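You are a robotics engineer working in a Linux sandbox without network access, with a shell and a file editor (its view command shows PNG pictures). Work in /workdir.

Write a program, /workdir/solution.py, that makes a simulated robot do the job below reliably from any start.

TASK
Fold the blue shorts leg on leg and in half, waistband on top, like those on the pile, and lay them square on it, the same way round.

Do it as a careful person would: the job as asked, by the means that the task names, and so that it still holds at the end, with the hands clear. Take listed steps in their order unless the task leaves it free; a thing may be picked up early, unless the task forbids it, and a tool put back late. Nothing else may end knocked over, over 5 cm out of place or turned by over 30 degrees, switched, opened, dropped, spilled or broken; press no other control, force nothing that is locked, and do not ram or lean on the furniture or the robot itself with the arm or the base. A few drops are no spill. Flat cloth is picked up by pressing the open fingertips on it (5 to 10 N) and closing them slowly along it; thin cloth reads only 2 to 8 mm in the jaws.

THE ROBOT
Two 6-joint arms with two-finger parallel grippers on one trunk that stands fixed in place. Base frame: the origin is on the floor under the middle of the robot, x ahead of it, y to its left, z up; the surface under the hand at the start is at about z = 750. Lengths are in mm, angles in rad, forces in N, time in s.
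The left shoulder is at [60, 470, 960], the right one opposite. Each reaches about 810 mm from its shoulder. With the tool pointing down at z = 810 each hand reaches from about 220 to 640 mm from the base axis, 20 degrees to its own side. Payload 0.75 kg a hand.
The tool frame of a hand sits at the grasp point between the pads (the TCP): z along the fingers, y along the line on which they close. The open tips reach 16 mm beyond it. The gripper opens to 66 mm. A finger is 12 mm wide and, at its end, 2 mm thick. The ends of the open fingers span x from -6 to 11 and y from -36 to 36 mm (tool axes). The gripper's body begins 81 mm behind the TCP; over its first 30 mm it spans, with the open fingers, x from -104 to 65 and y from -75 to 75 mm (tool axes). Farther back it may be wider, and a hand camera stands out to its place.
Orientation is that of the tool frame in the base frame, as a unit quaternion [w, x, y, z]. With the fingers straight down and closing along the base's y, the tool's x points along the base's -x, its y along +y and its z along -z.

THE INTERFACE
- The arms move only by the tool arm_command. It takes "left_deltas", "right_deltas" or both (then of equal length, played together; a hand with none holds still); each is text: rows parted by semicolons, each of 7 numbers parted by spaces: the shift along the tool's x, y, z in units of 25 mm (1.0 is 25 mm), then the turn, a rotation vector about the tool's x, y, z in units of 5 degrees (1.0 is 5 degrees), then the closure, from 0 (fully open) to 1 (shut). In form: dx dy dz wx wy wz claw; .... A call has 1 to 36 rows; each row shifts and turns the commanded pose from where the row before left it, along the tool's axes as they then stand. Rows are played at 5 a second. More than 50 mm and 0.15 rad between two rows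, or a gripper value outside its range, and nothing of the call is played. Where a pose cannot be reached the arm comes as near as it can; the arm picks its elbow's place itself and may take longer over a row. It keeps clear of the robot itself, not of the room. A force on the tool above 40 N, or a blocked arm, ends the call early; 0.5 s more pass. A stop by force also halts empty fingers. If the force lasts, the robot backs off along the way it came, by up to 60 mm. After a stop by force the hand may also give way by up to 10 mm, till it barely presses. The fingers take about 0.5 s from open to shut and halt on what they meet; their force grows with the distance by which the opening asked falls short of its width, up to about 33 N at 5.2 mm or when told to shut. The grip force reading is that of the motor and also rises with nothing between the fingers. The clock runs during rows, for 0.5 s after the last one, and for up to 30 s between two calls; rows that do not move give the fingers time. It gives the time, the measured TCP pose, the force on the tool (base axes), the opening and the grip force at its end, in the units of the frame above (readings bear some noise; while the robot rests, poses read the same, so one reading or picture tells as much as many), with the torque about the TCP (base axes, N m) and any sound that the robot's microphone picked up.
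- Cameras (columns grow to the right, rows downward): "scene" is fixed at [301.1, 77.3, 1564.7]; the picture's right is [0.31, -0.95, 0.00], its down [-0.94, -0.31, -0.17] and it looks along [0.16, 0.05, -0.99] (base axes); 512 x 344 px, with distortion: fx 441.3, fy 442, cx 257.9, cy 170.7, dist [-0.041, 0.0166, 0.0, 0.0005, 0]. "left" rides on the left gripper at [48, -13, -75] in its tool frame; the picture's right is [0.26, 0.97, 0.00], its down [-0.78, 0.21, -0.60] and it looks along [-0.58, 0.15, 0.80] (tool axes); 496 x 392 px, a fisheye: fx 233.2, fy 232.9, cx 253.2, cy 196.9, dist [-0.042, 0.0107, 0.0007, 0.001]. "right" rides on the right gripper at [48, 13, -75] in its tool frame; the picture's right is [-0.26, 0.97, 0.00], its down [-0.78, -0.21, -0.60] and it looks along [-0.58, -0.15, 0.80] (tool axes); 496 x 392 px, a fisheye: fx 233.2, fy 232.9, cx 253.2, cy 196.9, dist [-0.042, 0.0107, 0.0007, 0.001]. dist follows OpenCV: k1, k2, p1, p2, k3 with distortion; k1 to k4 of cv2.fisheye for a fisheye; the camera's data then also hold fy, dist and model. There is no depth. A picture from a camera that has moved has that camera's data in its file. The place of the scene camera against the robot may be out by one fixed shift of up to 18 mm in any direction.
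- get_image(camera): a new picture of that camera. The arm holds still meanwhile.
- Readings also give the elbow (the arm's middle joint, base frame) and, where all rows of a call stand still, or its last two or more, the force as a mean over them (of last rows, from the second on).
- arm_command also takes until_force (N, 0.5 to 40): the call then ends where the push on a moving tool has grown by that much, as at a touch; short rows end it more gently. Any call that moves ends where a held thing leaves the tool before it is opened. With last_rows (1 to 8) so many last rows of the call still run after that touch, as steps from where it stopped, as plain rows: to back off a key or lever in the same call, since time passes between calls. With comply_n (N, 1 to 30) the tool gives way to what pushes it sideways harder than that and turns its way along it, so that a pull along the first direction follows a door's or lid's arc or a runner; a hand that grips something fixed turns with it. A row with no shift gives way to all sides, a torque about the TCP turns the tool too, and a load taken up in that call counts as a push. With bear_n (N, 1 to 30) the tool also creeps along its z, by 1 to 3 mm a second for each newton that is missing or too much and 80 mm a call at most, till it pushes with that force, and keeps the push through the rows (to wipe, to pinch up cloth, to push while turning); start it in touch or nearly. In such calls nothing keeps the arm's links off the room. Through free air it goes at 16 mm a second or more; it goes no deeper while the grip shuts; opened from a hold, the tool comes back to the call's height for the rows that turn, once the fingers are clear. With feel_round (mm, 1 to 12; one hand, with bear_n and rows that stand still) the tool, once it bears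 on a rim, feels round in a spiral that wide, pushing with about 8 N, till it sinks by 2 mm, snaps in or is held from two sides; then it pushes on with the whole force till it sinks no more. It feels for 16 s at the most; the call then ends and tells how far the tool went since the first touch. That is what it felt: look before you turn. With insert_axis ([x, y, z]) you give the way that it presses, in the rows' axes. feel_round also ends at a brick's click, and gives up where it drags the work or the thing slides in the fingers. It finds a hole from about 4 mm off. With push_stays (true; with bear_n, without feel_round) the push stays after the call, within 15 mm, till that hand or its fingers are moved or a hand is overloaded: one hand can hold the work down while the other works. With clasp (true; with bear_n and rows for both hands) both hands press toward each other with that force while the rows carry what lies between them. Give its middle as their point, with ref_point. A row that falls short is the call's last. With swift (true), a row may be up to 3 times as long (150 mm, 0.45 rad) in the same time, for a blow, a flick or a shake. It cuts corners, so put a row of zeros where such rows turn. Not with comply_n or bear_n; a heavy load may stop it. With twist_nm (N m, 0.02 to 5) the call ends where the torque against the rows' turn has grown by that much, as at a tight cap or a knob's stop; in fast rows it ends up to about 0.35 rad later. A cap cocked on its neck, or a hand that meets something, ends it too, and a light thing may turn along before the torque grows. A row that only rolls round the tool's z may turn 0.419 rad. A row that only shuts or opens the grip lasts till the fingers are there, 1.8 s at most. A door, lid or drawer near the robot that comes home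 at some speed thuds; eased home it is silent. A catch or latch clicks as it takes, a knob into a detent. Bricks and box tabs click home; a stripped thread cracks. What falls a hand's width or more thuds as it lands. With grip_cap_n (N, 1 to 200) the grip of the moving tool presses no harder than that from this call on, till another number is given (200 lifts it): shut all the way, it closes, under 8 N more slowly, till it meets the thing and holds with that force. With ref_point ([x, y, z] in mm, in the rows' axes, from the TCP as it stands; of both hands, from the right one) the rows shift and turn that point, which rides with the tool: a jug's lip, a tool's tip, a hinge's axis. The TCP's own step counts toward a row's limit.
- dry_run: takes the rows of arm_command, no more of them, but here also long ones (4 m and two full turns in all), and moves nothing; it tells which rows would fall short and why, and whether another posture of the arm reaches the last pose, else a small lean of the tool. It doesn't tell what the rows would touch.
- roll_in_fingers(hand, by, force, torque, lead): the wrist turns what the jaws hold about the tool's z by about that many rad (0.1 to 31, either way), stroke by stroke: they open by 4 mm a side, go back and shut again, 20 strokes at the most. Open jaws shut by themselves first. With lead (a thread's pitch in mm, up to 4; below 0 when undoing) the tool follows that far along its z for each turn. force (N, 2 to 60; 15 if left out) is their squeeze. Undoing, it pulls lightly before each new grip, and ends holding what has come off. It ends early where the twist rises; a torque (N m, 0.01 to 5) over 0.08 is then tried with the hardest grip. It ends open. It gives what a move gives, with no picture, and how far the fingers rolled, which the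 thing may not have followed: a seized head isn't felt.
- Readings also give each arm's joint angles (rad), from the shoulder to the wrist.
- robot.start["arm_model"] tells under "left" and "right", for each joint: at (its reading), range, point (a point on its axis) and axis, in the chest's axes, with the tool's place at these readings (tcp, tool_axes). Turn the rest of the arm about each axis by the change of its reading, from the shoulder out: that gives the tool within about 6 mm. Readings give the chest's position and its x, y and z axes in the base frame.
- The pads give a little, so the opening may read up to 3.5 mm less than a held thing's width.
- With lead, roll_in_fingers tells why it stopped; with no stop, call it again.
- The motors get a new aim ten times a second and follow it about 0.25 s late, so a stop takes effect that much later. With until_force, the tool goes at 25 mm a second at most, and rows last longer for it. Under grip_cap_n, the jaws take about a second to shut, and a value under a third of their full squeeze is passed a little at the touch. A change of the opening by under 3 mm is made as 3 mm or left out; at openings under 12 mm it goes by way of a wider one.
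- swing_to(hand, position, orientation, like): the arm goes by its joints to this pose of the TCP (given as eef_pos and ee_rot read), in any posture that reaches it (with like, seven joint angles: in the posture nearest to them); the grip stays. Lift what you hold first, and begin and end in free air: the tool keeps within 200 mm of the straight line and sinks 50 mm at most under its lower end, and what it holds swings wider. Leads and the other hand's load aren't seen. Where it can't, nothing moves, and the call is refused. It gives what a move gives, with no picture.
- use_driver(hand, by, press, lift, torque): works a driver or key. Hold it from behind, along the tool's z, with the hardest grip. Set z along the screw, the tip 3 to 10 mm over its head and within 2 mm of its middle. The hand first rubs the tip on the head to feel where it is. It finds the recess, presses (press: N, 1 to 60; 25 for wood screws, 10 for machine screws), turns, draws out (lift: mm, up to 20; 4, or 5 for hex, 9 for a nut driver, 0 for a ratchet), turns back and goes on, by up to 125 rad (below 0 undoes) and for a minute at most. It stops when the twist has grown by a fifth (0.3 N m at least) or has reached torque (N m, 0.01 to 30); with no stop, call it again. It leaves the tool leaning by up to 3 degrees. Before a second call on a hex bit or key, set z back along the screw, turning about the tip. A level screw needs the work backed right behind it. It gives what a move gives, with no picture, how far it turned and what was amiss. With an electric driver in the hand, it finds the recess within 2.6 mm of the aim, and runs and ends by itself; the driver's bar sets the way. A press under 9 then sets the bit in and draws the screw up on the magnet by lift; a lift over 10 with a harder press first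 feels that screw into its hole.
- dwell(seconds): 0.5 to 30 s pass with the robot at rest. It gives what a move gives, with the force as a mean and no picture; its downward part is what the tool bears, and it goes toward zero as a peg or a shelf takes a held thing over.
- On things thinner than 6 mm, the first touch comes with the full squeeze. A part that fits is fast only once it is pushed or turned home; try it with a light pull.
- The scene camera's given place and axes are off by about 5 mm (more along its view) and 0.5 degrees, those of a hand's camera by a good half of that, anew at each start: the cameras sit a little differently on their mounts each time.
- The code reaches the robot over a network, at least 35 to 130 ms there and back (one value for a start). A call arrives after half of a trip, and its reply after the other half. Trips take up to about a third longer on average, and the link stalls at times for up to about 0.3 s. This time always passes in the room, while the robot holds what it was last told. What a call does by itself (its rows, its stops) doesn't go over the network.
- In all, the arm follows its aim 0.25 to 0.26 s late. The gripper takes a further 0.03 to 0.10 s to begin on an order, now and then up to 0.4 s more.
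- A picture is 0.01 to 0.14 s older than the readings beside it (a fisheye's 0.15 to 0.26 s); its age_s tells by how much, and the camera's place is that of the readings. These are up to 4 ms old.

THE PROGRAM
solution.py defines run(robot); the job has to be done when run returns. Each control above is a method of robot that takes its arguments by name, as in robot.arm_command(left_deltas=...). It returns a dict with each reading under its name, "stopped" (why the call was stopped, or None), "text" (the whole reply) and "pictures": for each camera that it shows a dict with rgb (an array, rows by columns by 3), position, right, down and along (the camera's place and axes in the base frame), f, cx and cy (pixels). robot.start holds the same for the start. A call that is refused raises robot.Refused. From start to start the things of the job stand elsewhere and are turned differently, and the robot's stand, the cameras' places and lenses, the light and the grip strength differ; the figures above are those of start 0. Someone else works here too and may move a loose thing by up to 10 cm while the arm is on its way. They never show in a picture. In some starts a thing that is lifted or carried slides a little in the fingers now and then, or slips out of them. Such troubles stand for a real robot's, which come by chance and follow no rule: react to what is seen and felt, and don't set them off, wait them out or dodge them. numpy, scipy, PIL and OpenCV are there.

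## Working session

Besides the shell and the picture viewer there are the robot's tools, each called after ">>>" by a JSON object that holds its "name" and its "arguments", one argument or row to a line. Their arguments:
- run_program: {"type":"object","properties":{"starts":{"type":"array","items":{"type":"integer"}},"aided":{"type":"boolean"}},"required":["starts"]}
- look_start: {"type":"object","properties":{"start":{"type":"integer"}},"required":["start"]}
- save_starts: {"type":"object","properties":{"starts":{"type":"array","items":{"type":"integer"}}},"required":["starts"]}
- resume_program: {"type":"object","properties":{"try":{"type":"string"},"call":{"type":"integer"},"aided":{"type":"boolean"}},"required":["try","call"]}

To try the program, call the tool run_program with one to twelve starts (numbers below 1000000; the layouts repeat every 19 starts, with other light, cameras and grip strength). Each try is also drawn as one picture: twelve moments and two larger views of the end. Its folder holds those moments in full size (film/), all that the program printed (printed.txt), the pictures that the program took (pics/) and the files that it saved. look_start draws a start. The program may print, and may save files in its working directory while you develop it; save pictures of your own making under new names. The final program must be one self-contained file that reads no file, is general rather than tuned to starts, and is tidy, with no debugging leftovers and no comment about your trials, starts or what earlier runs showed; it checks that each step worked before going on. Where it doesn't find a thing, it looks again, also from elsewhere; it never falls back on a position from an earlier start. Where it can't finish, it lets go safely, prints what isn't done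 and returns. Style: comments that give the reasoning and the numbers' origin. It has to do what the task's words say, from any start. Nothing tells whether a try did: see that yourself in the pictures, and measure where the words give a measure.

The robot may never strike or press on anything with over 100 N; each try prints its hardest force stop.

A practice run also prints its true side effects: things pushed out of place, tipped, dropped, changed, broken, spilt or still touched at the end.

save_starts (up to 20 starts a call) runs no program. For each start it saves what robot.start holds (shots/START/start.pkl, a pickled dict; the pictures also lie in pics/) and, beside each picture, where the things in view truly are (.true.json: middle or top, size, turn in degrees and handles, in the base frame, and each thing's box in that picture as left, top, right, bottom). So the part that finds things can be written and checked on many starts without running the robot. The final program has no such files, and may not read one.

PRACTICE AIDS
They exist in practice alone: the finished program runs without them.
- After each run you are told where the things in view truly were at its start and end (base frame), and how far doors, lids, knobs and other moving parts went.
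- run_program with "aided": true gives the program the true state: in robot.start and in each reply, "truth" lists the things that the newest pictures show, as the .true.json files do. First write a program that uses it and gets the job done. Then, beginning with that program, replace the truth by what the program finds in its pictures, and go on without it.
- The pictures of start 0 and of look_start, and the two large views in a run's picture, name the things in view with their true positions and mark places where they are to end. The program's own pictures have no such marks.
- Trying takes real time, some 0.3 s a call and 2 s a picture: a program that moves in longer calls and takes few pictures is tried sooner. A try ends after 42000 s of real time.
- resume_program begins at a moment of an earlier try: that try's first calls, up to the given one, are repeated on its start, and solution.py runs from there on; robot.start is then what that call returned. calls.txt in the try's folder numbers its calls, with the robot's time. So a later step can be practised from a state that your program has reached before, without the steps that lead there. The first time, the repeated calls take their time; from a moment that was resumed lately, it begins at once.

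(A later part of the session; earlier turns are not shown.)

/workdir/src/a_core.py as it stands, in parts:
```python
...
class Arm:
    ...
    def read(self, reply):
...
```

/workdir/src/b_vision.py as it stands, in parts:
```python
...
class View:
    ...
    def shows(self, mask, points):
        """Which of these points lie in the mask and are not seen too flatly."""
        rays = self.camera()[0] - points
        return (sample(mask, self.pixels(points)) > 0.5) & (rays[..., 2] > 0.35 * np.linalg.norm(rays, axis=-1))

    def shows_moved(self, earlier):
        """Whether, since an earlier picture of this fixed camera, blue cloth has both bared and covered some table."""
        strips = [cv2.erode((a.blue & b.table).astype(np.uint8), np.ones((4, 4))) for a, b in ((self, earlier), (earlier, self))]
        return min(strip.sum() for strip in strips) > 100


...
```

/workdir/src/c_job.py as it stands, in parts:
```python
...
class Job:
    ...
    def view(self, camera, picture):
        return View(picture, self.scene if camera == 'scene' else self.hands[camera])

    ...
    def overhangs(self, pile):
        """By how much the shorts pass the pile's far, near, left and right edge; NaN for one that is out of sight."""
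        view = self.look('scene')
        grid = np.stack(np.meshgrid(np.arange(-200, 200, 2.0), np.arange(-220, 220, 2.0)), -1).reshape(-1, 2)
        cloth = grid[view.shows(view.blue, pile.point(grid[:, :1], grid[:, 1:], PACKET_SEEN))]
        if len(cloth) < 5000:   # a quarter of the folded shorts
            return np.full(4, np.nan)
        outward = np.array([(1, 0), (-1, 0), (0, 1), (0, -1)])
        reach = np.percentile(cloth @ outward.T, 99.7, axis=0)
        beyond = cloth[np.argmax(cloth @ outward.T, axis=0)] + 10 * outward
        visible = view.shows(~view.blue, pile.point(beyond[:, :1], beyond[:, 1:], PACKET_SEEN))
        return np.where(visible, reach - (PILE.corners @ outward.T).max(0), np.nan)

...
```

```bash
cd /workdir; sed -n 331,800p src/c_job.py; cat work/dbg.py; cat work/mk.sh work/fk.sh
```

```text
        self.pinch_hems(shorts)
        self.pinch_waist(self.swing_waist(shorts))
        self.lift_centre_line()
        self.lay_leg_on_leg()
        self.release(35 * heading(LAID[2] + 90))
        # The pleats flatten to the left of the grips, the waist's less than the hems'.
        grip = Frame(LAID[0], LAID[1], LAID[2] - 5)
        return self.find_piece(grip.place(Frame(-WAIST_GRIP, PLEAT, 0)))

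    # ---- bringing the pile within reach

    def edge_pose(self, name, tip, yaw, pitch=0):
        """Pose for a grip on the fold line: closing along `yaw`, leaning outward, and pitched to reach ahead."""
        inward = yaw - 90 * SIDE[name]
        for lean in range(FOLD_LEANS[name], 60, 2):
            rotation = turn(np.radians(pitch) * heading(yaw - 90)) @ orient(inward, lean, inward)
            if self.hands[name].reaches(tip, rotation, 590):
                break
        return tip, rotation

    def make_room(self, piece):
        """Slides the halved shorts to the right till they are 30 mm clear of the parking place; 10 will do."""
        def shortfall(clearance):
            seam = piece.point(np.arange(0, 480, 20.0)[:, None], 0)
            for by in range(0, 600, 5):
                uv = PARKED.local(seam - by * piece.v)
                if uv[:, 1].max() < -20 and PILE.distance(uv).min() > clearance:
                    break
            return by

        for _ in range(4):
            if shortfall(10) == 0:
                return piece
            # Pressed, not pinched, they stay flat. They keep their heading if drawn ahead of their centre of weight.
            by = shortfall(30)
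            self.hover({'right': self.edge_pose('right', piece.point(262, -215, CLOTH + 6), piece.yaw)}, 0, exact=False)
            self.touch('right', 7, CLOTH + 6)
            self.hands.shift({'right': -(by + 12) * piece.v}, step=25)
            self.rise(['right'])
            piece = self.find_piece(piece.place(Frame(0, -by, 0)))
        raise Trouble('the halved shorts could not be slid aside')

    def stand_by(self, pile, side, push):
        """Brings the open left hand over the place where a push begins."""
        tip, rotation = side.pose(self.hands['left'], pile, push, 32)
        self.hands.move({'left': [(tip + 130 * UP, rotation, 0)]})

    def push(self, pile, side, push):
        """Slides the pile with two open fingertips that ride on the table beside it. Returns where it should then lie."""
        arm = self.hands['left']
        self.hover({'left': side.pose(arm, pile, push, 32)}, 0, 45)
        self.touch('left', 3, TABLE + 3)
        if arm.pose()[0][2] < PILE_TOP - 12:   # else they came down on it
            way = [side.pose(arm, pile, push, side.contact, done) for done in np.linspace(0, push[2], 2 + int(push[2] / 60))]
            z = arm.commanded_height()
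            self.hands.move({'left': [(at_height(tip, z), rotation) for tip, rotation in way]}, step=25, bear_n=3,
                            insert_axis=[float(v) for v in way[0][1].T @ -UP])
            pile = side.pushed(pile, *push)
            self.hands.resync('left')
            self.hands.shift({'left': 15 * UP - 30 * heading(pile.yaw + side.inward)})
        self.rise(['left'], 120)
        return pile

    def push_to(self, pile, side, goal, find):
        """Pushes till the pile is at the goal or this side gets it no nearer. Returns where it is then seen."""
        for _ in range(3):
            push = side.plan(pile, goal)
            if push[2] < 15 or pile.near(goal, 25, 10):
                break
            self.stand_by(pile, side, push)
            pile = find(self.push(pile, side, push))
        return pile

    def park_pile(self):
        """Notes where the pile belongs and slides it to where both hands reach it."""
        for _ in range(3):
            self.home = self.find_pile(self.home)
            self.stand_by(self.home, LEFT_SIDE, LEFT_SIDE.plan(self.home, PARKED))
            # Unless it was moved while the arm was on its way, its edge still fits.
            points = self.look('left').edge(BEIGE, PILE_SEEN)[0]
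            if np.sum(np.abs(PILE.distance(self.home.local(points))) < 12) > 0.4 * len(points):
                break
        pile = self.push_to(self.home, LEFT_SIDE, PARKED, self.find_pile)
        if not pile.near(PARKED, 60, 20):
            self.push_to(pile, RIGHT_SIDE, self.home, self.find_pile)
            raise Trouble('the pile could not be brought within reach')
        return pile

    # ---- second fold

    def pinch_fold(self, piece):
        """Both hands take the fold line near its ends; one that gets nothing tries farther in."""
        def pose(name, inward=0):
            return self.edge_pose(name, piece.point(FOLD, FOLD_GRIPS[name] - SIDE[name] * inward, CLOTH + 6), piece.yaw)

        for _ in range(3):
            piece = self.find_piece(piece)
            if self.approach({name: pose(name) for name in HANDS}, 0):
                break
        else:
            raise Trouble('the shorts keep being moved')
        # With both hands down first, neither pinch can turn the cloth under the other.
        for name in HANDS:
            self.touch(name, 6, CLOTH + 6)
        for name in HANDS:
            if not (self.gather(name) or any(self.pinch(name, pose(name, inward)) for inward in (10, 20))):
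                raise Trouble(f'the {name} hand could not pick up the halved shorts')

    def fold_line(self, left, yaw, span, pitch):
        """Poses of the hands that hold the fold line level and across `yaw`, with the left grip at `left`."""
        return {'left': self.edge_pose('left', left, yaw, pitch),
                'right': self.edge_pose('right', left - span * heading(yaw + 90), yaw, pitch)}

    def hang_beyond(self, aim, span):
        """Lifts the fold line till legs and seat hang face to face, and carries them over the pile's far edge."""
        left, right = (self.hands[name].pose()[0] for name in HANDS)
        yaw, start = bearing(left - right) - 90, self.lay_point(aim, 0)
        self.carry([self.fold_line(left + 60 * UP, yaw, span, 3)])
        self.hands.resync(*HANDS)
        self.check_grips()
        # The seat hangs 245 mm low, so at 1050 it clears the pile.
        self.carry([self.fold_line(at_height(left, 940), yaw, span, 5),
                    self.fold_line(at_height(left + (start - left) / 4, 1060), yaw + (aim.yaw - yaw) / 4, span, 15),
                    self.fold_line(at_height(start - 20 * aim.u, 1050), aim.yaw, span, 45)])
        self.check_grips()

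    @staticmethod
    def lay_point(aim, share):
        """The left grip's way: from 50 mm beyond the pile to a pleat's width inside its near edge, on a slight arch."""
        high = 1 - share + 0.12 * np.sin(np.pi * share)
        return aim.point(185 + (PLEAT - 138 - 185) * share, 156 + FOLD_GRIPS['left'], PILE_TOP + 18 + 210 * high)

    def lay_on_pile(self, aim, span):
        """Draws the hanging shorts toward the robot, so that the legs come to lie below and the waistband on top."""
        def station(share):
            return self.fold_line(self.lay_point(aim, share), aim.yaw - share, span, 45 - 38 * share)

        self.carry([self.fold_line(self.lay_point(aim, 0) - LAG * UP, aim.yaw, span, 45)], hold=2)
        # In stretches, each of which makes up for what friction held back in the one before.
        for shares in ((0.1, 0.2, 0.3), (0.4, 0.5, 0.6, 0.7), (0.8, 0.87, 0.92), (0.96, 1)):
            self.carry([station(share) for share in shares], lead=True)
        self.hands.settle(station(1), 5, 1)
        self.check_grips()

    def fold_onto(self, pile):
        """Lays the held shorts on the pile, and again with a better aim if they are not centred on it."""
        span = np.linalg.norm((self.hands['left'].pose()[0] - self.hands['right'].pose()[0])[:2])
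        offset = np.zeros(2)
        for _ in range(3):
            self.hang_beyond(pile.place(Frame(*offset, 0)), span)
            now, seen = locate([self.look('scene')], [BEIGE], PILE, PILE_SEEN, pile, (60, 60, 15))
            if len(seen) > 50 and not now.near(pile, 15, 5):
                pile = now   # it was moved meanwhile
            self.lay_on_pile(pile.place(Frame(*offset, 0)), span)
            far, _, left, right = self.overhangs(pile)
            # The near edge lies where the hands put it, so half of a miss at the far edge is left over.
            miss = np.nan_to_num([(far + offset[0]) / 2, (left - right) / 2])
            if np.abs(miss).max() < 8:
                break
            offset = np.clip(offset - miss, -25, 25)
        self.release(0 * UP)
        self.hands.move({'right': [(np.array([330.0, -250, 1000]), orient(), 0)]})
        return pile

    # ---- all of it

    def work(self):
        piece = self.make_room(self.fold_leg_on_leg())
        pile = self.park_pile()
        self.pinch_fold(piece)
        pile = self.fold_onto(pile)
        # The shorts now hide the pile; from here on it is followed by their outline.
        beneath = pile.seen_from(self.find_pile(pile, loaded=True))
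        self.hands.move({'left': [(np.array([330.0, 520, 1000]), orient(), 0)]})
        overhangs = np.nan_to_num(self.overhangs(pile))
        pile = self.push_to(pile, RIGHT_SIDE, self.home, lambda near: self.find_pile(near, loaded=True).place(beneath))
        if overhangs.max() > 15 or overhangs.min() < -25:
            raise Trouble(f'the shorts are not square on the pile: they pass its far, near, left and right edge by {overhangs.round()} mm')
        if not pile.near(self.home, 50, 30):
            raise Trouble('the pile is not back in its place')

    def let_go(self):
        """Lowers what is still held, opens and lifts the hands clear."""
        self.hands.resync(*HANDS)
        holding = [name for name in HANDS if self.hands[name].holds()]
        if holding:
            self.hands.shift({name: min(0, PILE_TOP + 20 - self.hands[name].pose()[0][2]) * UP for name in holding}, step=25)
        self.hands.shift({name: 0 * UP for name in HANDS}, claw=0)
        self.hands.shift({name: max(0, 900 - self.hands[name].pose()[0][2]) * UP for name in HANDS})


def run(robot):
    job = Job(robot)
    try:
        job.work()
        print('Done: the shorts lie folded on the pile.')
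    except (Trouble, robot.Refused) as trouble:
        job.let_go()
        print('Not done:', trouble)


import time, pickle, traceback
np.set_printoptions(precision=1, suppress=True, linewidth=200)
LOG = open('log.txt', 'w'); NPIC = [0]
def log(*a): print(*a, file=LOG, flush=True)
def show(job, tag, names=HANDS):
    for n in names:
        a = job.hands[n]; p, R = a.pose()
        log(f"{tag} t={job.hands.time:.1f} {n[0]} tip={p.round()} off={(a.reading[0]-a.command[0]).round()} F={a.force.round()} roll={66 * R[2, 1]:.1f} gap={a.gap} sq={a.squeeze}")
def keep(job, tag, c, r):
    p = r['pictures'][c]; NPIC[0] += 1
    cv2.imwrite(f'k{NPIC[0]:02d}_{tag}_{c}.png', np.asarray(p['rgb'])[..., ::-1]); v = job.view(c, p); pos, axes = v.camera()
    pickle.dump(dict({k: v for k, v in p.items() if k != 'rgb'}, position=pos, right=axes[0], down=axes[1], along=axes[2], truth=r.get('truth')), open(f'k{NPIC[0]:02d}_{tag}_{c}.pkl', 'wb'))
    for t in r.get('truth') or []:
        now = (np.array(t['own_corners']).astype(int).tolist(), 'neck', t['neck'], 'top', t['top_z']) if 'own_corners' in t else (t['centre'], t.get('yaw', 0) + 90)
        if ('shorts' in t['name']) and job.__dict__.setdefault('seen', {}).get(t['name']) != now: log('  #', tag, t['name'].replace('folded ', '')[:5], *now)
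        job.__dict__.setdefault('seen', {})[t['name']] = now
    return v
def snap(job, tag, cams=('scene',)):
    for c in cams: keep(job, tag, c, job.robot.get_image(camera=c))
TAG = ['x']; LAST = ['']; TEXT = open('text.txt', 'w')
Job.look = lambda self, c: keep(self, TAG[-1], c, self.robot.get_image(camera=c))
def which(robot):
    return tuple(int(v) for v in [t for t in robot.start['truth'] if 'own_corners' in t][0]['centre'][:2])
_play = Hands.play
def play(self, paths, **o):
    s = _play(self, paths, **o)
    if s: log('!! STOPPED', round(self.time, 1), list(paths), s)
    print(round(self.time, 1), len(next(iter(paths.values()))), list(o), *[f'| {n[0]} want={paths[n][-1][0].round()} read={self[n].reading[0].round()} true={self[n].pose()[0].round()} F={self[n].force.round()} gap={self[n].gap}' for n in paths], file=TEXT, flush=True)
    return s
Hands.play = play
def fmt(r):
    if isinstance(r, Frame): return str(r.values())
    if isinstance(r, tuple): return ' '.join(fmt(x) for x in r)
    if isinstance(r, list): return str(np.round(r, 2).tolist())
    return str(r) if np.size(r) < 5 else f'n={len(r)}'
def wrap(name, tag=None, before=None, after=None):
    f = getattr(Job, name)
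    def g(self, *a, **k):
        if before: before(self, *a)
        if tag: TAG.append(tag)
        try: r = f(self, *a, **k)
        finally:
            if tag: TAG.pop()
        if r is not None: log(f'= {name} t={self.hands.time:.0f}', fmt(r))
        if after: after(self, *a)
        return r
    setattr(Job, name, g)
def wrapf(name):
    f = globals()[name]
    def g(*a, **k):
        r = f(*a, **k); log('  =', name, fmt(r)); return r
    globals()[name] = g
for n in ('fit', 'calibrate'): wrapf(n)
_plan = PileSide.plan
def plan(self, pile, goal):
    r = _plan(self, pile, goal); log('  = plan_push', r); return r
PileSide.plan = plan
wrap('survey', 'survey'); wrap('pinch_hems', 'gap'); wrap('find_waist', 'seat'); wrap('find_piece', 'piece'); wrap('find_pile', 'pile')
wrap('approach', 'appr'); wrap('overhangs', 'over'); wrap('park_pile', 'park'); wrap('fold_onto', 'top2')
wrap('touch', after=lambda s, n, *a: show(s, 'touch', [n])); wrap('gather', after=lambda s, n, *a: show(s, 'pinch', [n]))
wrap('rise', before=lambda s, n, *a: show(s, 'rise', n))
wrap('make_room')
wrap('lay_leg_on_leg', before=lambda s, *a: (show(s, 'top'), snap(s, 'top')), after=lambda s, *a: (show(s, 'down'), snap(s, 'down')))
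wrap('lay_on_pile', before=lambda s, p, span, *a: (log('span', span, p.values()), show(s, 'top2')), after=lambda s, *a: show(s, 'down2'))
wrap('push_to', before=lambda s, p, side, g, *a: log('push', 'left' if side is LEFT_SIDE else 'right', p.values(), g.values()))
_run = run
def run(robot):
    if 'vary' in globals(): vary(robot)
    class Spy:
        def __getattr__(s, k): return getattr(real, k)
        def arm_command(s, **k):
            r = real.arm_command(**k); LAST[0] = r.get('text', ''); [print('   >>', l[:400], file=TEXT, flush=True) for l in LAST[0].split('\n') if l.strip() and 'joints allow' not in l and not l.startswith(('t:', 'left_', 'right_', 'chest'))]; return r
    real, robot = robot, Spy()
    try: _run(robot)
    except Exception: log(traceback.format_exc())
_work = Job.work
def work(self):
    try: _work(self)
    except Exception as e: log('!! FAILED', repr(e)); snap(self, 'fail'); raise
    log('done', self.hands.time)
Job.work = work
#!/bin/sh
cd /workdir; cat src/a_core.py src/b_vision.py src/c_job.py work/dbg.py "$@" > solution.py; python -m py_compile solution.py
#!/bin/sh
mkdir -p /tmp/f; cd /tmp/f; for s in "$@"; do echo == $s; timeout 300 python /workdir/work/fake.py $s "
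import json
def fit(views,c,o,z,f,k=None): return f,np.zeros((99,2))+480
Job.overhangs=lambda s,p: np.array([0,0,30.,0])
_s=search
_t=json.load(open('/workdir/shots/$s/pics/000_scene.true.json'))['things']+json.load(open('/workdir/shots/$s/pics/000_left.true.json'))['things']; _b=[t for t in _t if 'beige' in t['name']]; _first=[1]
def search(v,c,o,z,a,s):
    if o is PILE and _first and _b: _first.pop(); return Frame(*_b[0]['centre'][:2],_b[0]['yaw']+90)
    return _s(v,c,o,z,a,s) if o is FLAT else a
_c=calibrate; _m=[]
def calibrate(v,s):
    if not _m: _m.append(_c(v,s))
    return _m[0][0],[0]
def snap(*a): pass
def keep(job,tag,c,r): return job.view(c,r['pictures'][c])
_e=View.edge
def edge(s,c,z,o=None): return (np.zeros((0,3)),np.zeros(0)) if TAG[-1]=='gap' else _e(s,c,z,o)
View.edge=edge
" 2>&1 | tail -${N:-8}; grep -E "^(!!|done|Trace|  File|[A-Za-z]*Error)" log.txt; done
```

```bash
cd /workdir; python - <<'E'
import re
p='src/b_vision.py'; s=open(p).read()
s=s.replace("""        strips = [cv2.erode((a.blue & b.table).astype(np.uint8), np.ones((4, 4))) for a, b in ((self, earlier), (earlier, self))]
        return min(strip.sum() for strip in strips) > 100
""","""        def bared(before, after):
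            # Only brightly lit table counts: the grippers have grey parts.
            light = after.rgb.min(2)
            lit = after.table & (light > 0.8 * np.median(light[after.table]))
            return cv2.erode((before.blue & lit).astype(np.uint8), np.ones((4, 4))).sum()

        return min(bared(earlier, self), bared(self, earlier)) > 100
""")
open(p,'w').write(s)
p='src/c_job.py'; s=open(p).read()
s=s.replace("visible = view.shows(~view.blue, pile","visible = view.shows(view.other, pile")
open(p,'w').write(s)
E
work/mk.sh; N=3 work/fk.sh 0 4 10; cat work/onpile.py
```

```text
== 0
Not done: the shorts are not square on the pile: they pass its far, near, left and right edge by [ 0.  0. 30.  0.] mm
!! FAILED Trouble('the shorts are not square on the pile: they pass its far, near, left and right edge by [ 0.  0. 30.  0.] mm')
== 4
Not done: the shorts are not square on the pile: they pass its far, near, left and right edge by [ 0.  0. 30.  0.] mm
!! FAILED Trouble('the shorts are not square on the pile: they pass its far, near, left and right edge by [ 0.  0. 30.  0.] mm')
== 10
   !! short left 0 jump 0.45 [247. 223. 777.] [ 0.7  0.3  2.4  0.9  0.4 -0.1]
Not done: the shorts are not square on the pile: they pass its far, near, left and right edge by [ 0.  0. 30.  0.] mm
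!! FAILED Trouble('the shorts are not square on the pile: they pass its far, near, left and right edge by [ 0.  0. 30.  0.] mm')
"""onpile.py RUN starts: last views rectified in the beige pile's true frame, and the corners in that frame"""
from kt import *
import re,os
globals().update(ns)
def truth(f):
    return {t['name'].replace('folded ','')[:4]:t for t in pickle.load(open(f[:-4]+'.pkl','rb')).get('truth') or []}
def rect(f,F,z=795,res=1.25):
    U,V=np.meshgrid(np.arange(200,-200,-res),np.arange(215,-215,-res),indexing='ij')
    im=np.ascontiguousarray(view(f).colours(F.origin+U[...,None]*F.u+V[...,None]*F.v+[0,0,z]).astype('u1')[...,::-1])
    cv2.polylines(im,[np.int32([((215-v)/res,(200-u)/res) for u,v in PILE.corners])],True,(0,0,255)); return im
if __name__=='__main__':
    ims=[]; run=sys.argv[1]
    for s in sys.argv[2:]:
        fs=sorted(glob.glob(f'/workdir/runs/{run}_start{s}/k*.png')); i=[k for k,f in enumerate(fs) if 'down2' in f]
        if not i: continue
        fs=[f for f in fs[i[-1]+1:] if f.endswith('left.png') and 'beig' in truth(f)]
        if not fs: continue
        f=fs[int(os.environ.get('I',0))]; T=truth(f); F=Frame(*T['beig']['centre'][:2],T['beig']['yaw']+90); b=T['blue']
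        print(s,'hems',F.local(b['own_corners'][:2]).round().astype(int).tolist(),'waist',F.local(b['own_corners'][2:]).round().astype(int).tolist(),'neck',F.local(b['neck']).round(),'top',b['top_z'],'mid',F.local(b['centre']).round())
        im=rect(f,F); cv2.putText(im,s,(3,14),0,0.5,(0,255,255)); ims.append(im)
    sheet(ims,4)
```

>>> {"name": "run_program", "arguments": {
  "starts": [152,156,162,169,170,157],
  "aided": true
}}

```text
start 152: the program ran to its end; ended at 196 s after 127 calls; force stops 0; side effects: none; picture: runs/015_start152/film.png
truly, at the start (base frame, mm): blue shorts middle [498.0, 135.0, 753.0], its own corners (two of the hem, then the upper outer ends) [[277.0, -194.0, 756.0], [244.0, 439.0, 756.0], [729.0, 346.0, 757.0], [749.0, -47.0, 760.0]], the middle of its top edge [739.0, 147.0, 753.0], 100% lying open
truly, at the end (base frame, mm): blue shorts middle [416.0, 689.0, 791.0], its own corners (two of the hem, then the upper outer ends) [[451.0, 522.0, 783.0], [465.0, 520.0, 793.0], [552.0, 603.0, 778.0], [543.0, 598.0, 809.0]], the middle of its top edge [589.0, 784.0, 798.0], 30% lying open; folded beige shorts middle [422.0, 663.0, 774.0], turned -102.0 degrees; folded grey shorts middle [418.0, 671.0, 758.0], turned -106.0 degrees; iron heat dial middle [365.0, 991.0, 939.0], turned to 0.0 degrees (shut 0.0, open 270.0); iron middle [350.0, 991.0, 936.0], turned 0.0 degrees
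truly, parts that move: iron heat dial turns from 0 (shut) to 270 (open) degrees: 0 at the start, 0 to 0 on the way, 0 at the end
Done: the shorts lie folded on the pile.

start 156: the program ran to its end; ended at 210 s after 130 calls; force stops 0; side effects: none; picture: runs/015_start156/film.png
truly, at the start (base frame, mm): blue shorts middle [448.0, -65.0, 753.0], its own corners (two of the hem, then the upper outer ends) [[227.0, -394.0, 756.0], [194.0, 239.0, 756.0], [679.0, 146.0, 757.0], [699.0, -247.0, 760.0]], the middle of its top edge [689.0, -53.0, 753.0], 100% lying open; folded beige shorts middle [447.0, 428.0, 774.0], turned -93.0 degrees; folded grey shorts middle [438.0, 419.0, 758.0], turned -95.0 degrees
truly, at the end (base frame, mm): blue shorts middle [439.0, 448.0, 791.0], its own corners (two of the hem, then the upper outer ends) [[497.0, 296.0, 783.0], [513.0, 293.0, 794.0], [588.0, 369.0, 785.0], [572.0, 373.0, 818.0]], the middle of its top edge [603.0, 558.0, 800.0], 30% lying open; folded beige shorts middle [450.0, 429.0, 774.0], turned -95.0 degrees; folded grey shorts middle [442.0, 433.0, 758.0], turned -98.0 degrees; iron heat dial middle [315.0, 791.0, 939.0], turned to 0.0 degrees (shut 0.0, open 270.0); iron middle [300.0, 791.0, 936.0], turned 0.0 degrees
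truly, parts that move: iron heat dial turns from 0 (shut) to 270 (open) degrees: 0 at the start, 0 to 0 on the way, 0 at the end
Done: the shorts lie folded on the pile.

start 162: the program ran to its end; ended at 208 s after 133 calls; force stops 0; side effects: none; picture: runs/015_start162/film.png
truly, at the start (base frame, mm): blue shorts middle [448.0, 85.0, 753.0], its own corners (two of the hem, then the upper outer ends) [[227.0, -244.0, 756.0], [194.0, 389.0, 756.0], [679.0, 296.0, 757.0], [699.0, -97.0, 760.0]], the middle of its top edge [689.0, 97.0, 753.0], 100% lying open; folded beige shorts middle [427.0, 616.0, 774.0], turned -90.0 degrees; folded grey shorts middle [419.0, 603.0, 758.0], turned -92.0 degrees
truly, at the end (base frame, mm): blue shorts middle [423.0, 650.0, 792.0], its own corners (two of the hem, then the upper outer ends) [[457.0, 493.0, 783.0], [485.0, 478.0, 796.0], [570.0, 583.0, 780.0], [576.0, 591.0, 804.0]], the middle of its top edge [585.0, 776.0, 790.0], 31% lying open; folded beige shorts middle [435.0, 627.0, 774.0], turned -93.0 degrees; folded grey shorts middle [424.0, 634.0, 758.0], turned -96.0 degrees; iron heat dial middle [315.0, 941.0, 939.0], turned to 0.0 degrees (shut 0.0, open 270.0); iron middle [300.0, 941.0, 936.0], turned 0.0 degrees
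truly, parts that move: iron heat dial turns from 0 (shut) to 270 (open) degrees: 0 at the start, 0 to 0 on the way, 0 at the end
Done: the shorts lie folded on the pile.

start 169: the program ran to its end; ended at 117 s after 94 calls; force stops 0; side effects: none; picture: runs/015_start169/film.png
truly, at the start (base frame, mm): blue shorts middle [448.0, 135.0, 753.0], its own corners (two of the hem, then the upper outer ends) [[227.0, -194.0, 756.0], [194.0, 439.0, 756.0], [679.0, 346.0, 757.0], [699.0, -47.0, 760.0]], the middle of its top edge [689.0, 147.0, 753.0], 100% lying open
truly, at the end (base frame, mm): blue shorts middle [447.0, 134.0, 752.0], its own corners (two of the hem, then the upper outer ends) [[207.0, -138.0, 752.0], [176.0, 381.0, 753.0], [670.0, 347.0, 755.0], [694.0, -49.0, 759.0]], the middle of its top edge [689.0, 148.0, 753.0], 95% lying open; folded beige shorts middle [383.0, 646.0, 774.0], turned -90.0 degrees; folded grey shorts middle [375.0, 634.0, 758.0], turned -93.0 degrees
Not done: the legs could not be picked up together

start 170: the program ran to its end; ended at 201 s after 135 calls; force stops 0; side effects: none; picture: runs/015_start170/film.png
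truly, at the start (base frame, mm): blue shorts middle [448.0, 85.0, 753.0], its own corners (two of the hem, then the upper outer ends) [[227.0, -244.0, 756.0], [194.0, 389.0, 756.0], [679.0, 296.0, 757.0], [699.0, -97.0, 760.0]], the middle of its top edge [689.0, 97.0, 753.0], 100% lying open
truly, at the end (base frame, mm): blue shorts middle [356.0, 628.0, 791.0], its own corners (two of the hem, then the upper outer ends) [[413.0, 462.0, 783.0], [430.0, 474.0, 798.0], [514.0, 575.0, 784.0], [508.0, 561.0, 804.0]], the middle of its top edge [514.0, 754.0, 807.0], 31% lying open; folded beige shorts middle [372.0, 608.0, 774.0], turned -86.0 degrees; folded grey shorts middle [362.0, 611.0, 758.0], turned -90.0 degrees; iron heat dial middle [315.0, 941.0, 939.0], turned to 0.0 degrees (shut 0.0, open 270.0); iron middle [300.0, 941.0, 936.0], turned 0.0 degrees
truly, parts that move: iron heat dial turns from 0 (shut) to 270 (open) degrees: 0 at the start, 0 to 0 on the way, 0 at the end
Done: the shorts lie folded on the pile.

start 157: the program ran to its end; ended at 228 s after 141 calls; force stops 0; side effects: none; picture: runs/015_start157/film.png
truly, at the start (base frame, mm): blue shorts middle [484.0, 105.0, 753.0], its own corners (two of the hem, then the upper outer ends) [[261.0, -223.0, 756.0], [232.0, 410.0, 757.0], [716.0, 314.0, 757.0], [734.0, -78.0, 760.0]], the middle of its top edge [726.0, 116.0, 753.0], 100% lying open; folded beige shorts middle [482.0, 640.0, 774.0], turned -83.0 degrees; folded grey shorts middle [477.0, 631.0, 758.0], turned -86.0 degrees
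truly, at the end (base frame, mm): blue shorts middle [472.0, 660.0, 792.0], its own corners (two of the hem, then the upper outer ends) [[562.0, 516.0, 784.0], [573.0, 519.0, 793.0], [623.0, 612.0, 784.0], [619.0, 605.0, 807.0]], the middle of its top edge [611.0, 799.0, 801.0], 30% lying open; folded beige shorts middle [483.0, 636.0, 774.0], turned -86.0 degrees; folded grey shorts middle [477.0, 628.0, 758.0], turned -88.0 degrees; iron heat dial middle [365.0, 991.0, 939.0], turned to 0.0 degrees (shut 0.0, open 270.0); iron middle [350.0, 991.0, 936.0], turned 0.0 degrees
truly, parts that move: iron heat dial turns from 0 (shut) to 270 (open) degrees: 0 at the start, 0 to 0 on the way, 0 at the end
Done: the shorts lie folded on the pile.
```

```bash
cd /workdir; cat runs/015_start169/log.txt | cut -c1-200; echo; cat runs/015_start152/log.txt | cut -c1-220 | grep -v '^  = fit'; ls runs/015_start169
```

```text
  = calibrate [201.  125.    2.5] [0.24, 0.3, 0.18]
  # survey blue  [[227, -194, 756], [194, 439, 756], [679, 346, 757], [699, -47, 760]] neck [689.0, 147.0, 753.0] top 767.0
  # survey beige [383.0, 646.0, 774.0] 0.0
  # survey grey  [375.0, 634.0, 758.0] -3.0
  = calibrate [202.9 124.5   2.8] [0.25, 0.31, 0.22, 0.21, 0.31, 0.19, 0.27]
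= survey t=6 [202.9 124.5   2.8]
= approach t=9 True
touch t=14.1 l tip=[246. 272. 749.] off=[ 5. -5. 10.] F=[-1. -0. 10.] roll=-24.3 gap=0.0 sq=23.3
touch t=17.5 r tip=[256. -18. 754.] off=[ 1.  4. 10.] F=[-4. -6. 11.] roll=24.8 gap=0.0 sq=22.9
rise t=18.9 l tip=[249. 222. 749.] off=[6. 0. 9.] F=[-3.  8. 13.] roll=-24.0 gap=0.0 sq=23.3
rise t=18.9 r tip=[261.  32. 755.] off=[ 7.  1. 11.] F=[ -4. -11.  10.] roll=24.4 gap=0.0 sq=22.6
  # gap blue  [[207, -138, 752], [176, 381, 753], [670, 347, 755], [694, -49, 759]] neck [689.0, 148.0, 753.0] top 765.0
!! STOPPED 26.3 ['right'] fell short
touch t=34.2 r tip=[257. 125. 779.] off=[-0. -0.  7.] F=[2. 8. 9.] roll=2.4 gap=66.1 sq=0.1
rise t=37.6 r tip=[257. 124. 778.] off=[-0. -1.  7.] F=[ 3. 12.  9.] roll=2.3 gap=65.7 sq=0.2
= gather t=39 False
pinch t=38.8 r tip=[255. 115. 807.] off=[0. 0. 0.] F=[ 1.  0. -5.] roll=-1.1 gap=65.7 sq=0.1
!! STOPPED 44.0 ['right'] fell short
touch t=52.9 r tip=[254. 123. 778.] off=[0. 0. 7.] F=[ 0. -6.  9.] roll=1.7 gap=65.7 sq=0.1
rise t=56.3 r tip=[254. 123. 778.] off=[ 0. -0.  7.] F=[-1. -6.  8.] roll=1.8 gap=65.7 sq=0.1
= gather t=57 False
pinch t=57.2 r tip=[253. 114. 809.] off=[0. 0. 0.] F=[ 1.  2. -4.] roll=-1.4 gap=65.7 sq=0.0
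!! STOPPED 62.7 ['right'] fell short
touch t=71.6 r tip=[257. 122. 779.] off=[0. 0. 7.] F=[ -3. -17.   9.] roll=1.2 gap=65.7 sq=0.1
rise t=75.3 r tip=[257. 122. 779.] off=[0. 0. 7.] F=[ -2. -12.   9.] roll=1.2 gap=65.7 sq=0.1
= gather t=76 False
pinch t=76.3 r tip=[255. 115. 809.] off=[0. 0. 0.] F=[-0.  1. -5.] roll=-1.5 gap=65.7 sq=0.1
!! STOPPED 81.6 ['right'] fell short
touch t=90.5 r tip=[253. 123. 777.] off=[0. 1. 7.] F=[-1.  2.  9.] roll=1.3 gap=65.7 sq=0.1
rise t=94.0 r tip=[253. 123. 777.] off=[0. 1. 7.] F=[0. 6. 8.] roll=1.4 gap=65.7 sq=0.1
= gather t=95 False
pinch t=95.2 r tip=[252. 114. 807.] off=[0. 0. 0.] F=[ 0.  3. -5.] roll=-1.3 gap=65.7 sq=0.0
!! STOPPED 100.5 ['right'] fell short
touch t=109.4 r tip=[256. 119. 778.] off=[0. 0. 7.] F=[ 1. -2.  9.] roll=0.9 gap=65.7 sq=0.1
rise t=113.3 r tip=[256. 119. 778.] off=[0. 0. 7.] F=[2. 5. 9.] roll=0.9 gap=66.1 sq=0.1
= gather t=114 False
pinch t=114.2 r tip=[254. 111. 808.] off=[0. 0. 0.] F=[-0.  2. -4.] roll=-1.7 gap=66.1 sq=0.1
!! FAILED Trouble('the legs could not be picked up together')

  = calibrate [261.2 123.8   3.3] [0.2, 0.15, 0.17]
  # survey blue  [[277, -194, 756], [244, 439, 756], [729, 346, 757], [749, -47, 760]] neck [739.0, 147.0, 753.0] top 767.0
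  # survey beige [402.0, 659.0, 774.0] -3.0
  # survey grey  [393.0, 651.0, 758.0] -6.0
  = calibrate [261.9 124.    3.3] [0.19, 0.19, 0.2, 0.23, 0.26, 0.18, 0.18]
= survey t=6 [261.9 124.    3.3]
= approach t=9 True
touch t=12.2 l tip=[301. 272. 751.] off=[ 3. -4. 10.] F=[-2.  1.  9.] roll=-24.4 gap=0.0 sq=20.3
touch t=15.5 r tip=[318. -18. 752.] off=[ 3.  6. 10.] F=[-4. -6. 11.] roll=24.3 gap=0.0 sq=20.3
rise t=16.9 l tip=[308. 223. 752.] off=[ 6.  2. 10.] F=[-4.  8. 14.] roll=-24.4 gap=0.0 sq=20.4
rise t=16.9 r tip=[322.  31. 752.] off=[10. -0.  9.] F=[ -5. -10.  10.] roll=24.3 gap=0.0 sq=20.0
  # gap blue  [[257, -138, 752], [228, 382, 752], [721, 347, 755], [744, -49, 759]] neck [739.0, 148.0, 753.0] top 766.0
touch t=27.2 r tip=[313. 123. 757.] off=[7. 5. 7.] F=[ -5. -17.  11.] roll=0.6 gap=65.8 sq=0.2
= gather t=31 True
pinch t=31.3 r tip=[315. 126. 757.] off=[9. 8. 7.] F=[ -3. -16.  10.] roll=1.4 gap=4.6 sq=16.7
touch t=37.6 l tip=[657. 303. 752.] off=[ 5. -8.  8.] F=[-15.   5.  11.] roll=-4.3 gap=0.0 sq=20.9
rise t=39.5 l tip=[559. 414. 750.] off=[ 16. -22.   7.] F=[11. -4. 11.] roll=-2.7 gap=0.0 sq=21.1
  # seat blue  [[314, -108, 765], [166, 320, 702], [603, 476, 754], [754, 110, 760]] neck [681.0, 293.0, 753.0] top 773.0
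= find_waist t=42 [241.9 106.6  23.4]
touch t=49.4 l tip=[643. 271. 752.] off=[10.  4.  7.] F=[-15.   5.   9.] roll=-0.0 gap=65.8 sq=0.1
= gather t=53 True
pinch t=52.8 l tip=[647. 270. 753.] off=[13.  4.  7.] F=[-4.  2. 10.] roll=-0.5 gap=6.7 sq=21.2
top t=58.8 l tip=[680. -11. 977.] off=[-0. -1. 24.] F=[ 3. -2.  3.] roll=-60.1 gap=4.3 sq=27.1
top t=58.8 r tip=[ 389. -261. 1015.] off=[-2. -9.  5.] F=[6. 4. 2.] roll=1.6 gap=4.6 sq=16.7
  # top blue  [[352, -348, 791], [330, -316, 771], [696, 7, 799], [726, -33, 827]] neck [698.0, 28.0, 987.0] top 1036.0
down t=61.6 l tip=[611. 240. 779.] off=[11. -2. 26.] F=[ 0. -0.  3.] roll=-2.0 gap=4.3 sq=26.7
down t=61.6 r tip=[239. 138. 770.] off=[ 7. -5. 17.] F=[ -2. -13.   3.] roll=22.8 gap=4.6 sq=17.0
  # down blue  [[235, -96, 771], [243, -105, 751], [691, 88, 753], [688, 93, 775]] neck [656.0, 254.0, 793.0] top 804.0
rise t=64.4 l tip=[596. 275. 795.] off=[ 5. -1.  7.] F=[18. -7. -2.] roll=-0.7 gap=26.4 sq=0.1
rise t=64.4 r tip=[227. 173. 800.] off=[ 5. -4. 12.] F=[ -3. -19.   1.] roll=22.9 gap=26.6 sq=0.2
  # piece blue  [[235, -96, 771], [243, -105, 751], [691, 87, 753], [689, 91, 773]] neck [650.0, 277.0, 759.0] top 782.0
= find_piece t=68 [183.2 197.6   9.3]
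touch t=77.3 r tip=[470.  43. 759.] off=[-7. 16.  8.] F=[-8. -8. 10.] roll=-0.6 gap=65.8 sq=0.2
rise t=79.9 r tip=[ 515. -173.  760.] off=[-4. 39. 10.] F=[ 7.  9. 12.] roll=-3.0 gap=65.5 sq=0.0
  # piece blue  [[302, -338, 742], [311, -319, 712], [716, -80, 752], [715, -78, 771]] neck [641.0, 98.0, 762.0] top 781.0
= find_piece t=84 [200.5 -63.   19.4]
= make_room t=84 [200.5 -63.   19.4]
= find_pile t=90 [398.6 661.8  -3.1]
  = plan_push [  0.4   1.1 472.3]
push left [398.6 661.8  -3.1] [365. 190.  -7.]
  = plan_push [  0.4   1.1 472.3]
touch t=104.3 l tip=[397. 850. 749.] off=[11. -5.  4.] F=[-2. -3. 10.] roll=-0.0 gap=66.0 sq=0.0
rise t=110.7 l tip=[391. 390. 761.] off=[ 1. -9. -5.] F=[ 6. -4. -5.] roll=2.3 gap=66.0 sq=0.2
  # pile beige [383.0, 184.0, 774.0] -6.0
  # pile grey  [373.0, 191.0, 758.0] -9.0
= find_pile t=115 [384.8 187.3  -5.5]
  = plan_push [  0.9 -19.    6.5]
= push_to t=115 [384.8 187.3  -5.5]
= park_pile t=115 [384.8 187.3  -5.5]
= find_piece t=117 [201.7 -62.9  19.9]
  # appr blue  [[302, -338, 742], [311, -319, 712], [716, -80, 752], [715, -78, 771]] neck [641.0, 98.0, 761.0] top 778.0
= approach t=125 True
touch t=128.7 l tip=[410. -10. 755.] off=[ 7. -4.  7.] F=[-4.  4.  8.] roll=0.3 gap=66.0 sq=0.1
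touch t=132.0 r tip=[ 490. -221.  758.] off=[ 3. -2.  7.] F=[-7. -3.  9.] roll=-0.6 gap=65.8 sq=0.3
= gather t=141 True
pinch t=140.8 l tip=[416. -10. 755.] off=[12. -5.  7.] F=[-1.  2. 10.] roll=0.4 gap=3.6 sq=18.5
= gather t=144 True
pinch t=144.4 r tip=[ 492. -218.  759.] off=[5. 0. 7.] F=[-2. -1.  8.] roll=-1.5 gap=9.4 sq=26.7
  # top2 blue  [[509, 54, 847], [540, 49, 837], [583, 154, 789], [618, 145, 814]] neck [625.0, 331.0, 830.0] top 1083.0
span 221.54363705454443 [384.8 187.3  -5.5]
top2 t=148.9 l tip=[ 559.  308. 1063.] off=[-3.  1. 13.] F=[ 5. -1.  2.] roll=46.9 gap=3.1 sq=16.9
top2 t=148.9 r tip=[ 539.   85. 1046.] off=[-1. -1. -4.] F=[-12. -17.  -6.] roll=-46.6 gap=4.8 sq=26.8
down2 t=156.5 l tip=[286. 335. 797.] off=[  4. -10.  10.] F=[-3.  2.  0.] roll=7.4 gap=3.1 sq=16.8
down2 t=156.5 r tip=[263. 113. 801.] off=[19.  0.  9.] F=[-2. -7.  5.] roll=-8.2 gap=4.8 sq=26.9
  # over blue  [[439, 47, 783], [453, 47, 793], [523, 144, 775], [516, 137, 812]] neck [531.0, 328.0, 799.0] top 820.0
  # over beige [382.0, 184.0, 774.0] -6.0
= overhangs t=156 [  0.  nan  -9. -15.]
rise t=159.3 l tip=[280. 336. 826.] off=[-2. -9.  5.] F=[-1.  1. -5.] roll=6.1 gap=26.2 sq=0.1
rise t=159.3 r tip=[255. 106. 811.] off=[ 11.  -7. -16.] F=[ 1.  2. -6.] roll=-6.8 gap=26.6 sq=0.1
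= fold_onto t=163 [384.8 187.3  -5.5]
  # pile blue  [[439, 47, 783], [453, 47, 792], [523, 143, 774], [517, 137, 809]] neck [532.0, 328.0, 799.0] top 817.0
= find_pile t=167 [394.7 185.5  -3.7]
= overhangs t=170 [  0.  nan  -9. -15.]
push right [384.8 187.3  -5.5] [398.6 661.8  -3.1]
  = plan_push [  0.2   8.9 474.2]
touch t=185.3 l tip=[361.   7. 751.] off=[12.  2.  4.] F=[ 2. -1.  7.] roll=-0.6 gap=66.0 sq=0.1
rise t=192.1 l tip=[343. 503. 761.] off=[-6. 13. -6.] F=[ 6.  0. -5.] roll=-0.5 gap=66.0 sq=0.0
  # pile blue  [[451, 522, 783], [465, 520, 793], [552, 603, 778], [543, 598, 809]] neck [589.0, 784.0, 798.0] top 817.0
  # pile beige [422.0, 663.0, 774.0] -12.0
  # pile grey  [418.0, 671.0, 758.0] -16.0
= find_pile t=196 [424.  666.7 -13.3]
  = plan_push [  0.1 -15.    0. ]
= push_to t=196 [414.6 670.1 -15.2]
done 196.3
calls.txt
film
film.png
k01_survey_left.pkl
k01_survey_left.png
k02_survey_right.pkl
k02_survey_right.png
k03_survey_left.pkl
k03_survey_left.png
k04_survey_right.pkl
k04_survey_right.png
k05_appr_scene.pkl
k05_appr_scene.png
k06_appr_scene.pkl
k06_appr_scene.png
k07_gap_right.pkl
k07_gap_right.png
k08_gap_right.pkl
k08_gap_right.png
k09_gap_right.pkl
k09_gap_right.png
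k10_gap_right.pkl
k10_gap_right.png
k11_gap_right.pkl
k11_gap_right.png
k12_fail_scene.pkl
k12_fail_scene.png
log.txt
pics
printed.txt
solution.py
text.txt
```

```bash
cd /workdir/work; sed -i "s/if 'down2' in f/if '_over_' in f/; s/fs\[i\[-1\]+1:\]/fs[i[0]+1:]/" onpile.py; python onpile.py 015 152 156 162 170 157; grep -H -E "overhangs|^span|!!" ../runs/015_start*/log.txt | cut -c8-200
```

```text
152 hems [[71, -130], [85, -129]] waist [[145, -26], [139, -33]] neck [134. 159.] top 817.0 mid [-7. 21.]
156 hems [[58, -129], [74, -130]] waist [[142, -49], [126, -44]] neck [140. 143.] top 818.0 mid [-13.  17.]
162 hems [[35, -133], [65, -146]] waist [[139, -34], [146, -26]] neck [139. 159.] top 819.0 mid [-12.  20.]
170 hems [[42, -150], [60, -137]] waist [[146, -38], [140, -52]] neck [150. 140.] top 812.0 mid [-11.  18.]
157 hems [[67, -125], [78, -122]] waist [[135, -33], [130, -39]] neck [135. 154.] top 812.0 mid [-14.  25.]
/015_start152/log.txt:span 221.54363705454443 [384.8 187.3  -5.5]
/015_start152/log.txt:= overhangs t=156 [  0.  nan  -9. -15.]
/015_start152/log.txt:= overhangs t=170 [  0.  nan  -9. -15.]
/015_start156/log.txt:span 219.40479909717763 [390.4 192.1  -2.9]
/015_start156/log.txt:= overhangs t=174 [ nan  -8.  nan -19.]
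/015_start156/log.txt:= overhangs t=186 [ nan  nan  nan -19.]
/015_start157/log.txt:span 217.63215496794612 [382.4 190.9  -3.6]
/015_start157/log.txt:= overhangs t=183 [-4. nan -3. nan]
/015_start157/log.txt:= overhangs t=201 [-6. -2. -7. nan]
/015_start162/log.txt:span 216.40184951288788 [381.3 189.3  -3.2]
/015_start162/log.txt:= overhangs t=169 [  2.  nan  -5. -11.]
/015_start162/log.txt:= overhangs t=182 [  2.  nan  -5. -11.]
/015_start169/log.txt:!! STOPPED 26.3 ['right'] fell short
/015_start169/log.txt:!! STOPPED 44.0 ['right'] fell short
/015_start169/log.txt:!! STOPPED 62.7 ['right'] fell short
/015_start169/log.txt:!! STOPPED 81.6 ['right'] fell short
/015_start169/log.txt:!! STOPPED 100.5 ['right'] fell short
/015_start169/log.txt:!! FAILED Trouble('the legs could not be picked up together')
/015_start170/log.txt:span 221.37327798380366 [390.4 187.4  -1.8]
/015_start170/log.txt:= overhangs t=163 [ 8. nan nan -5.]
/015_start170/log.txt:= overhangs t=176 [  6.  nan -11.  -5.]
```

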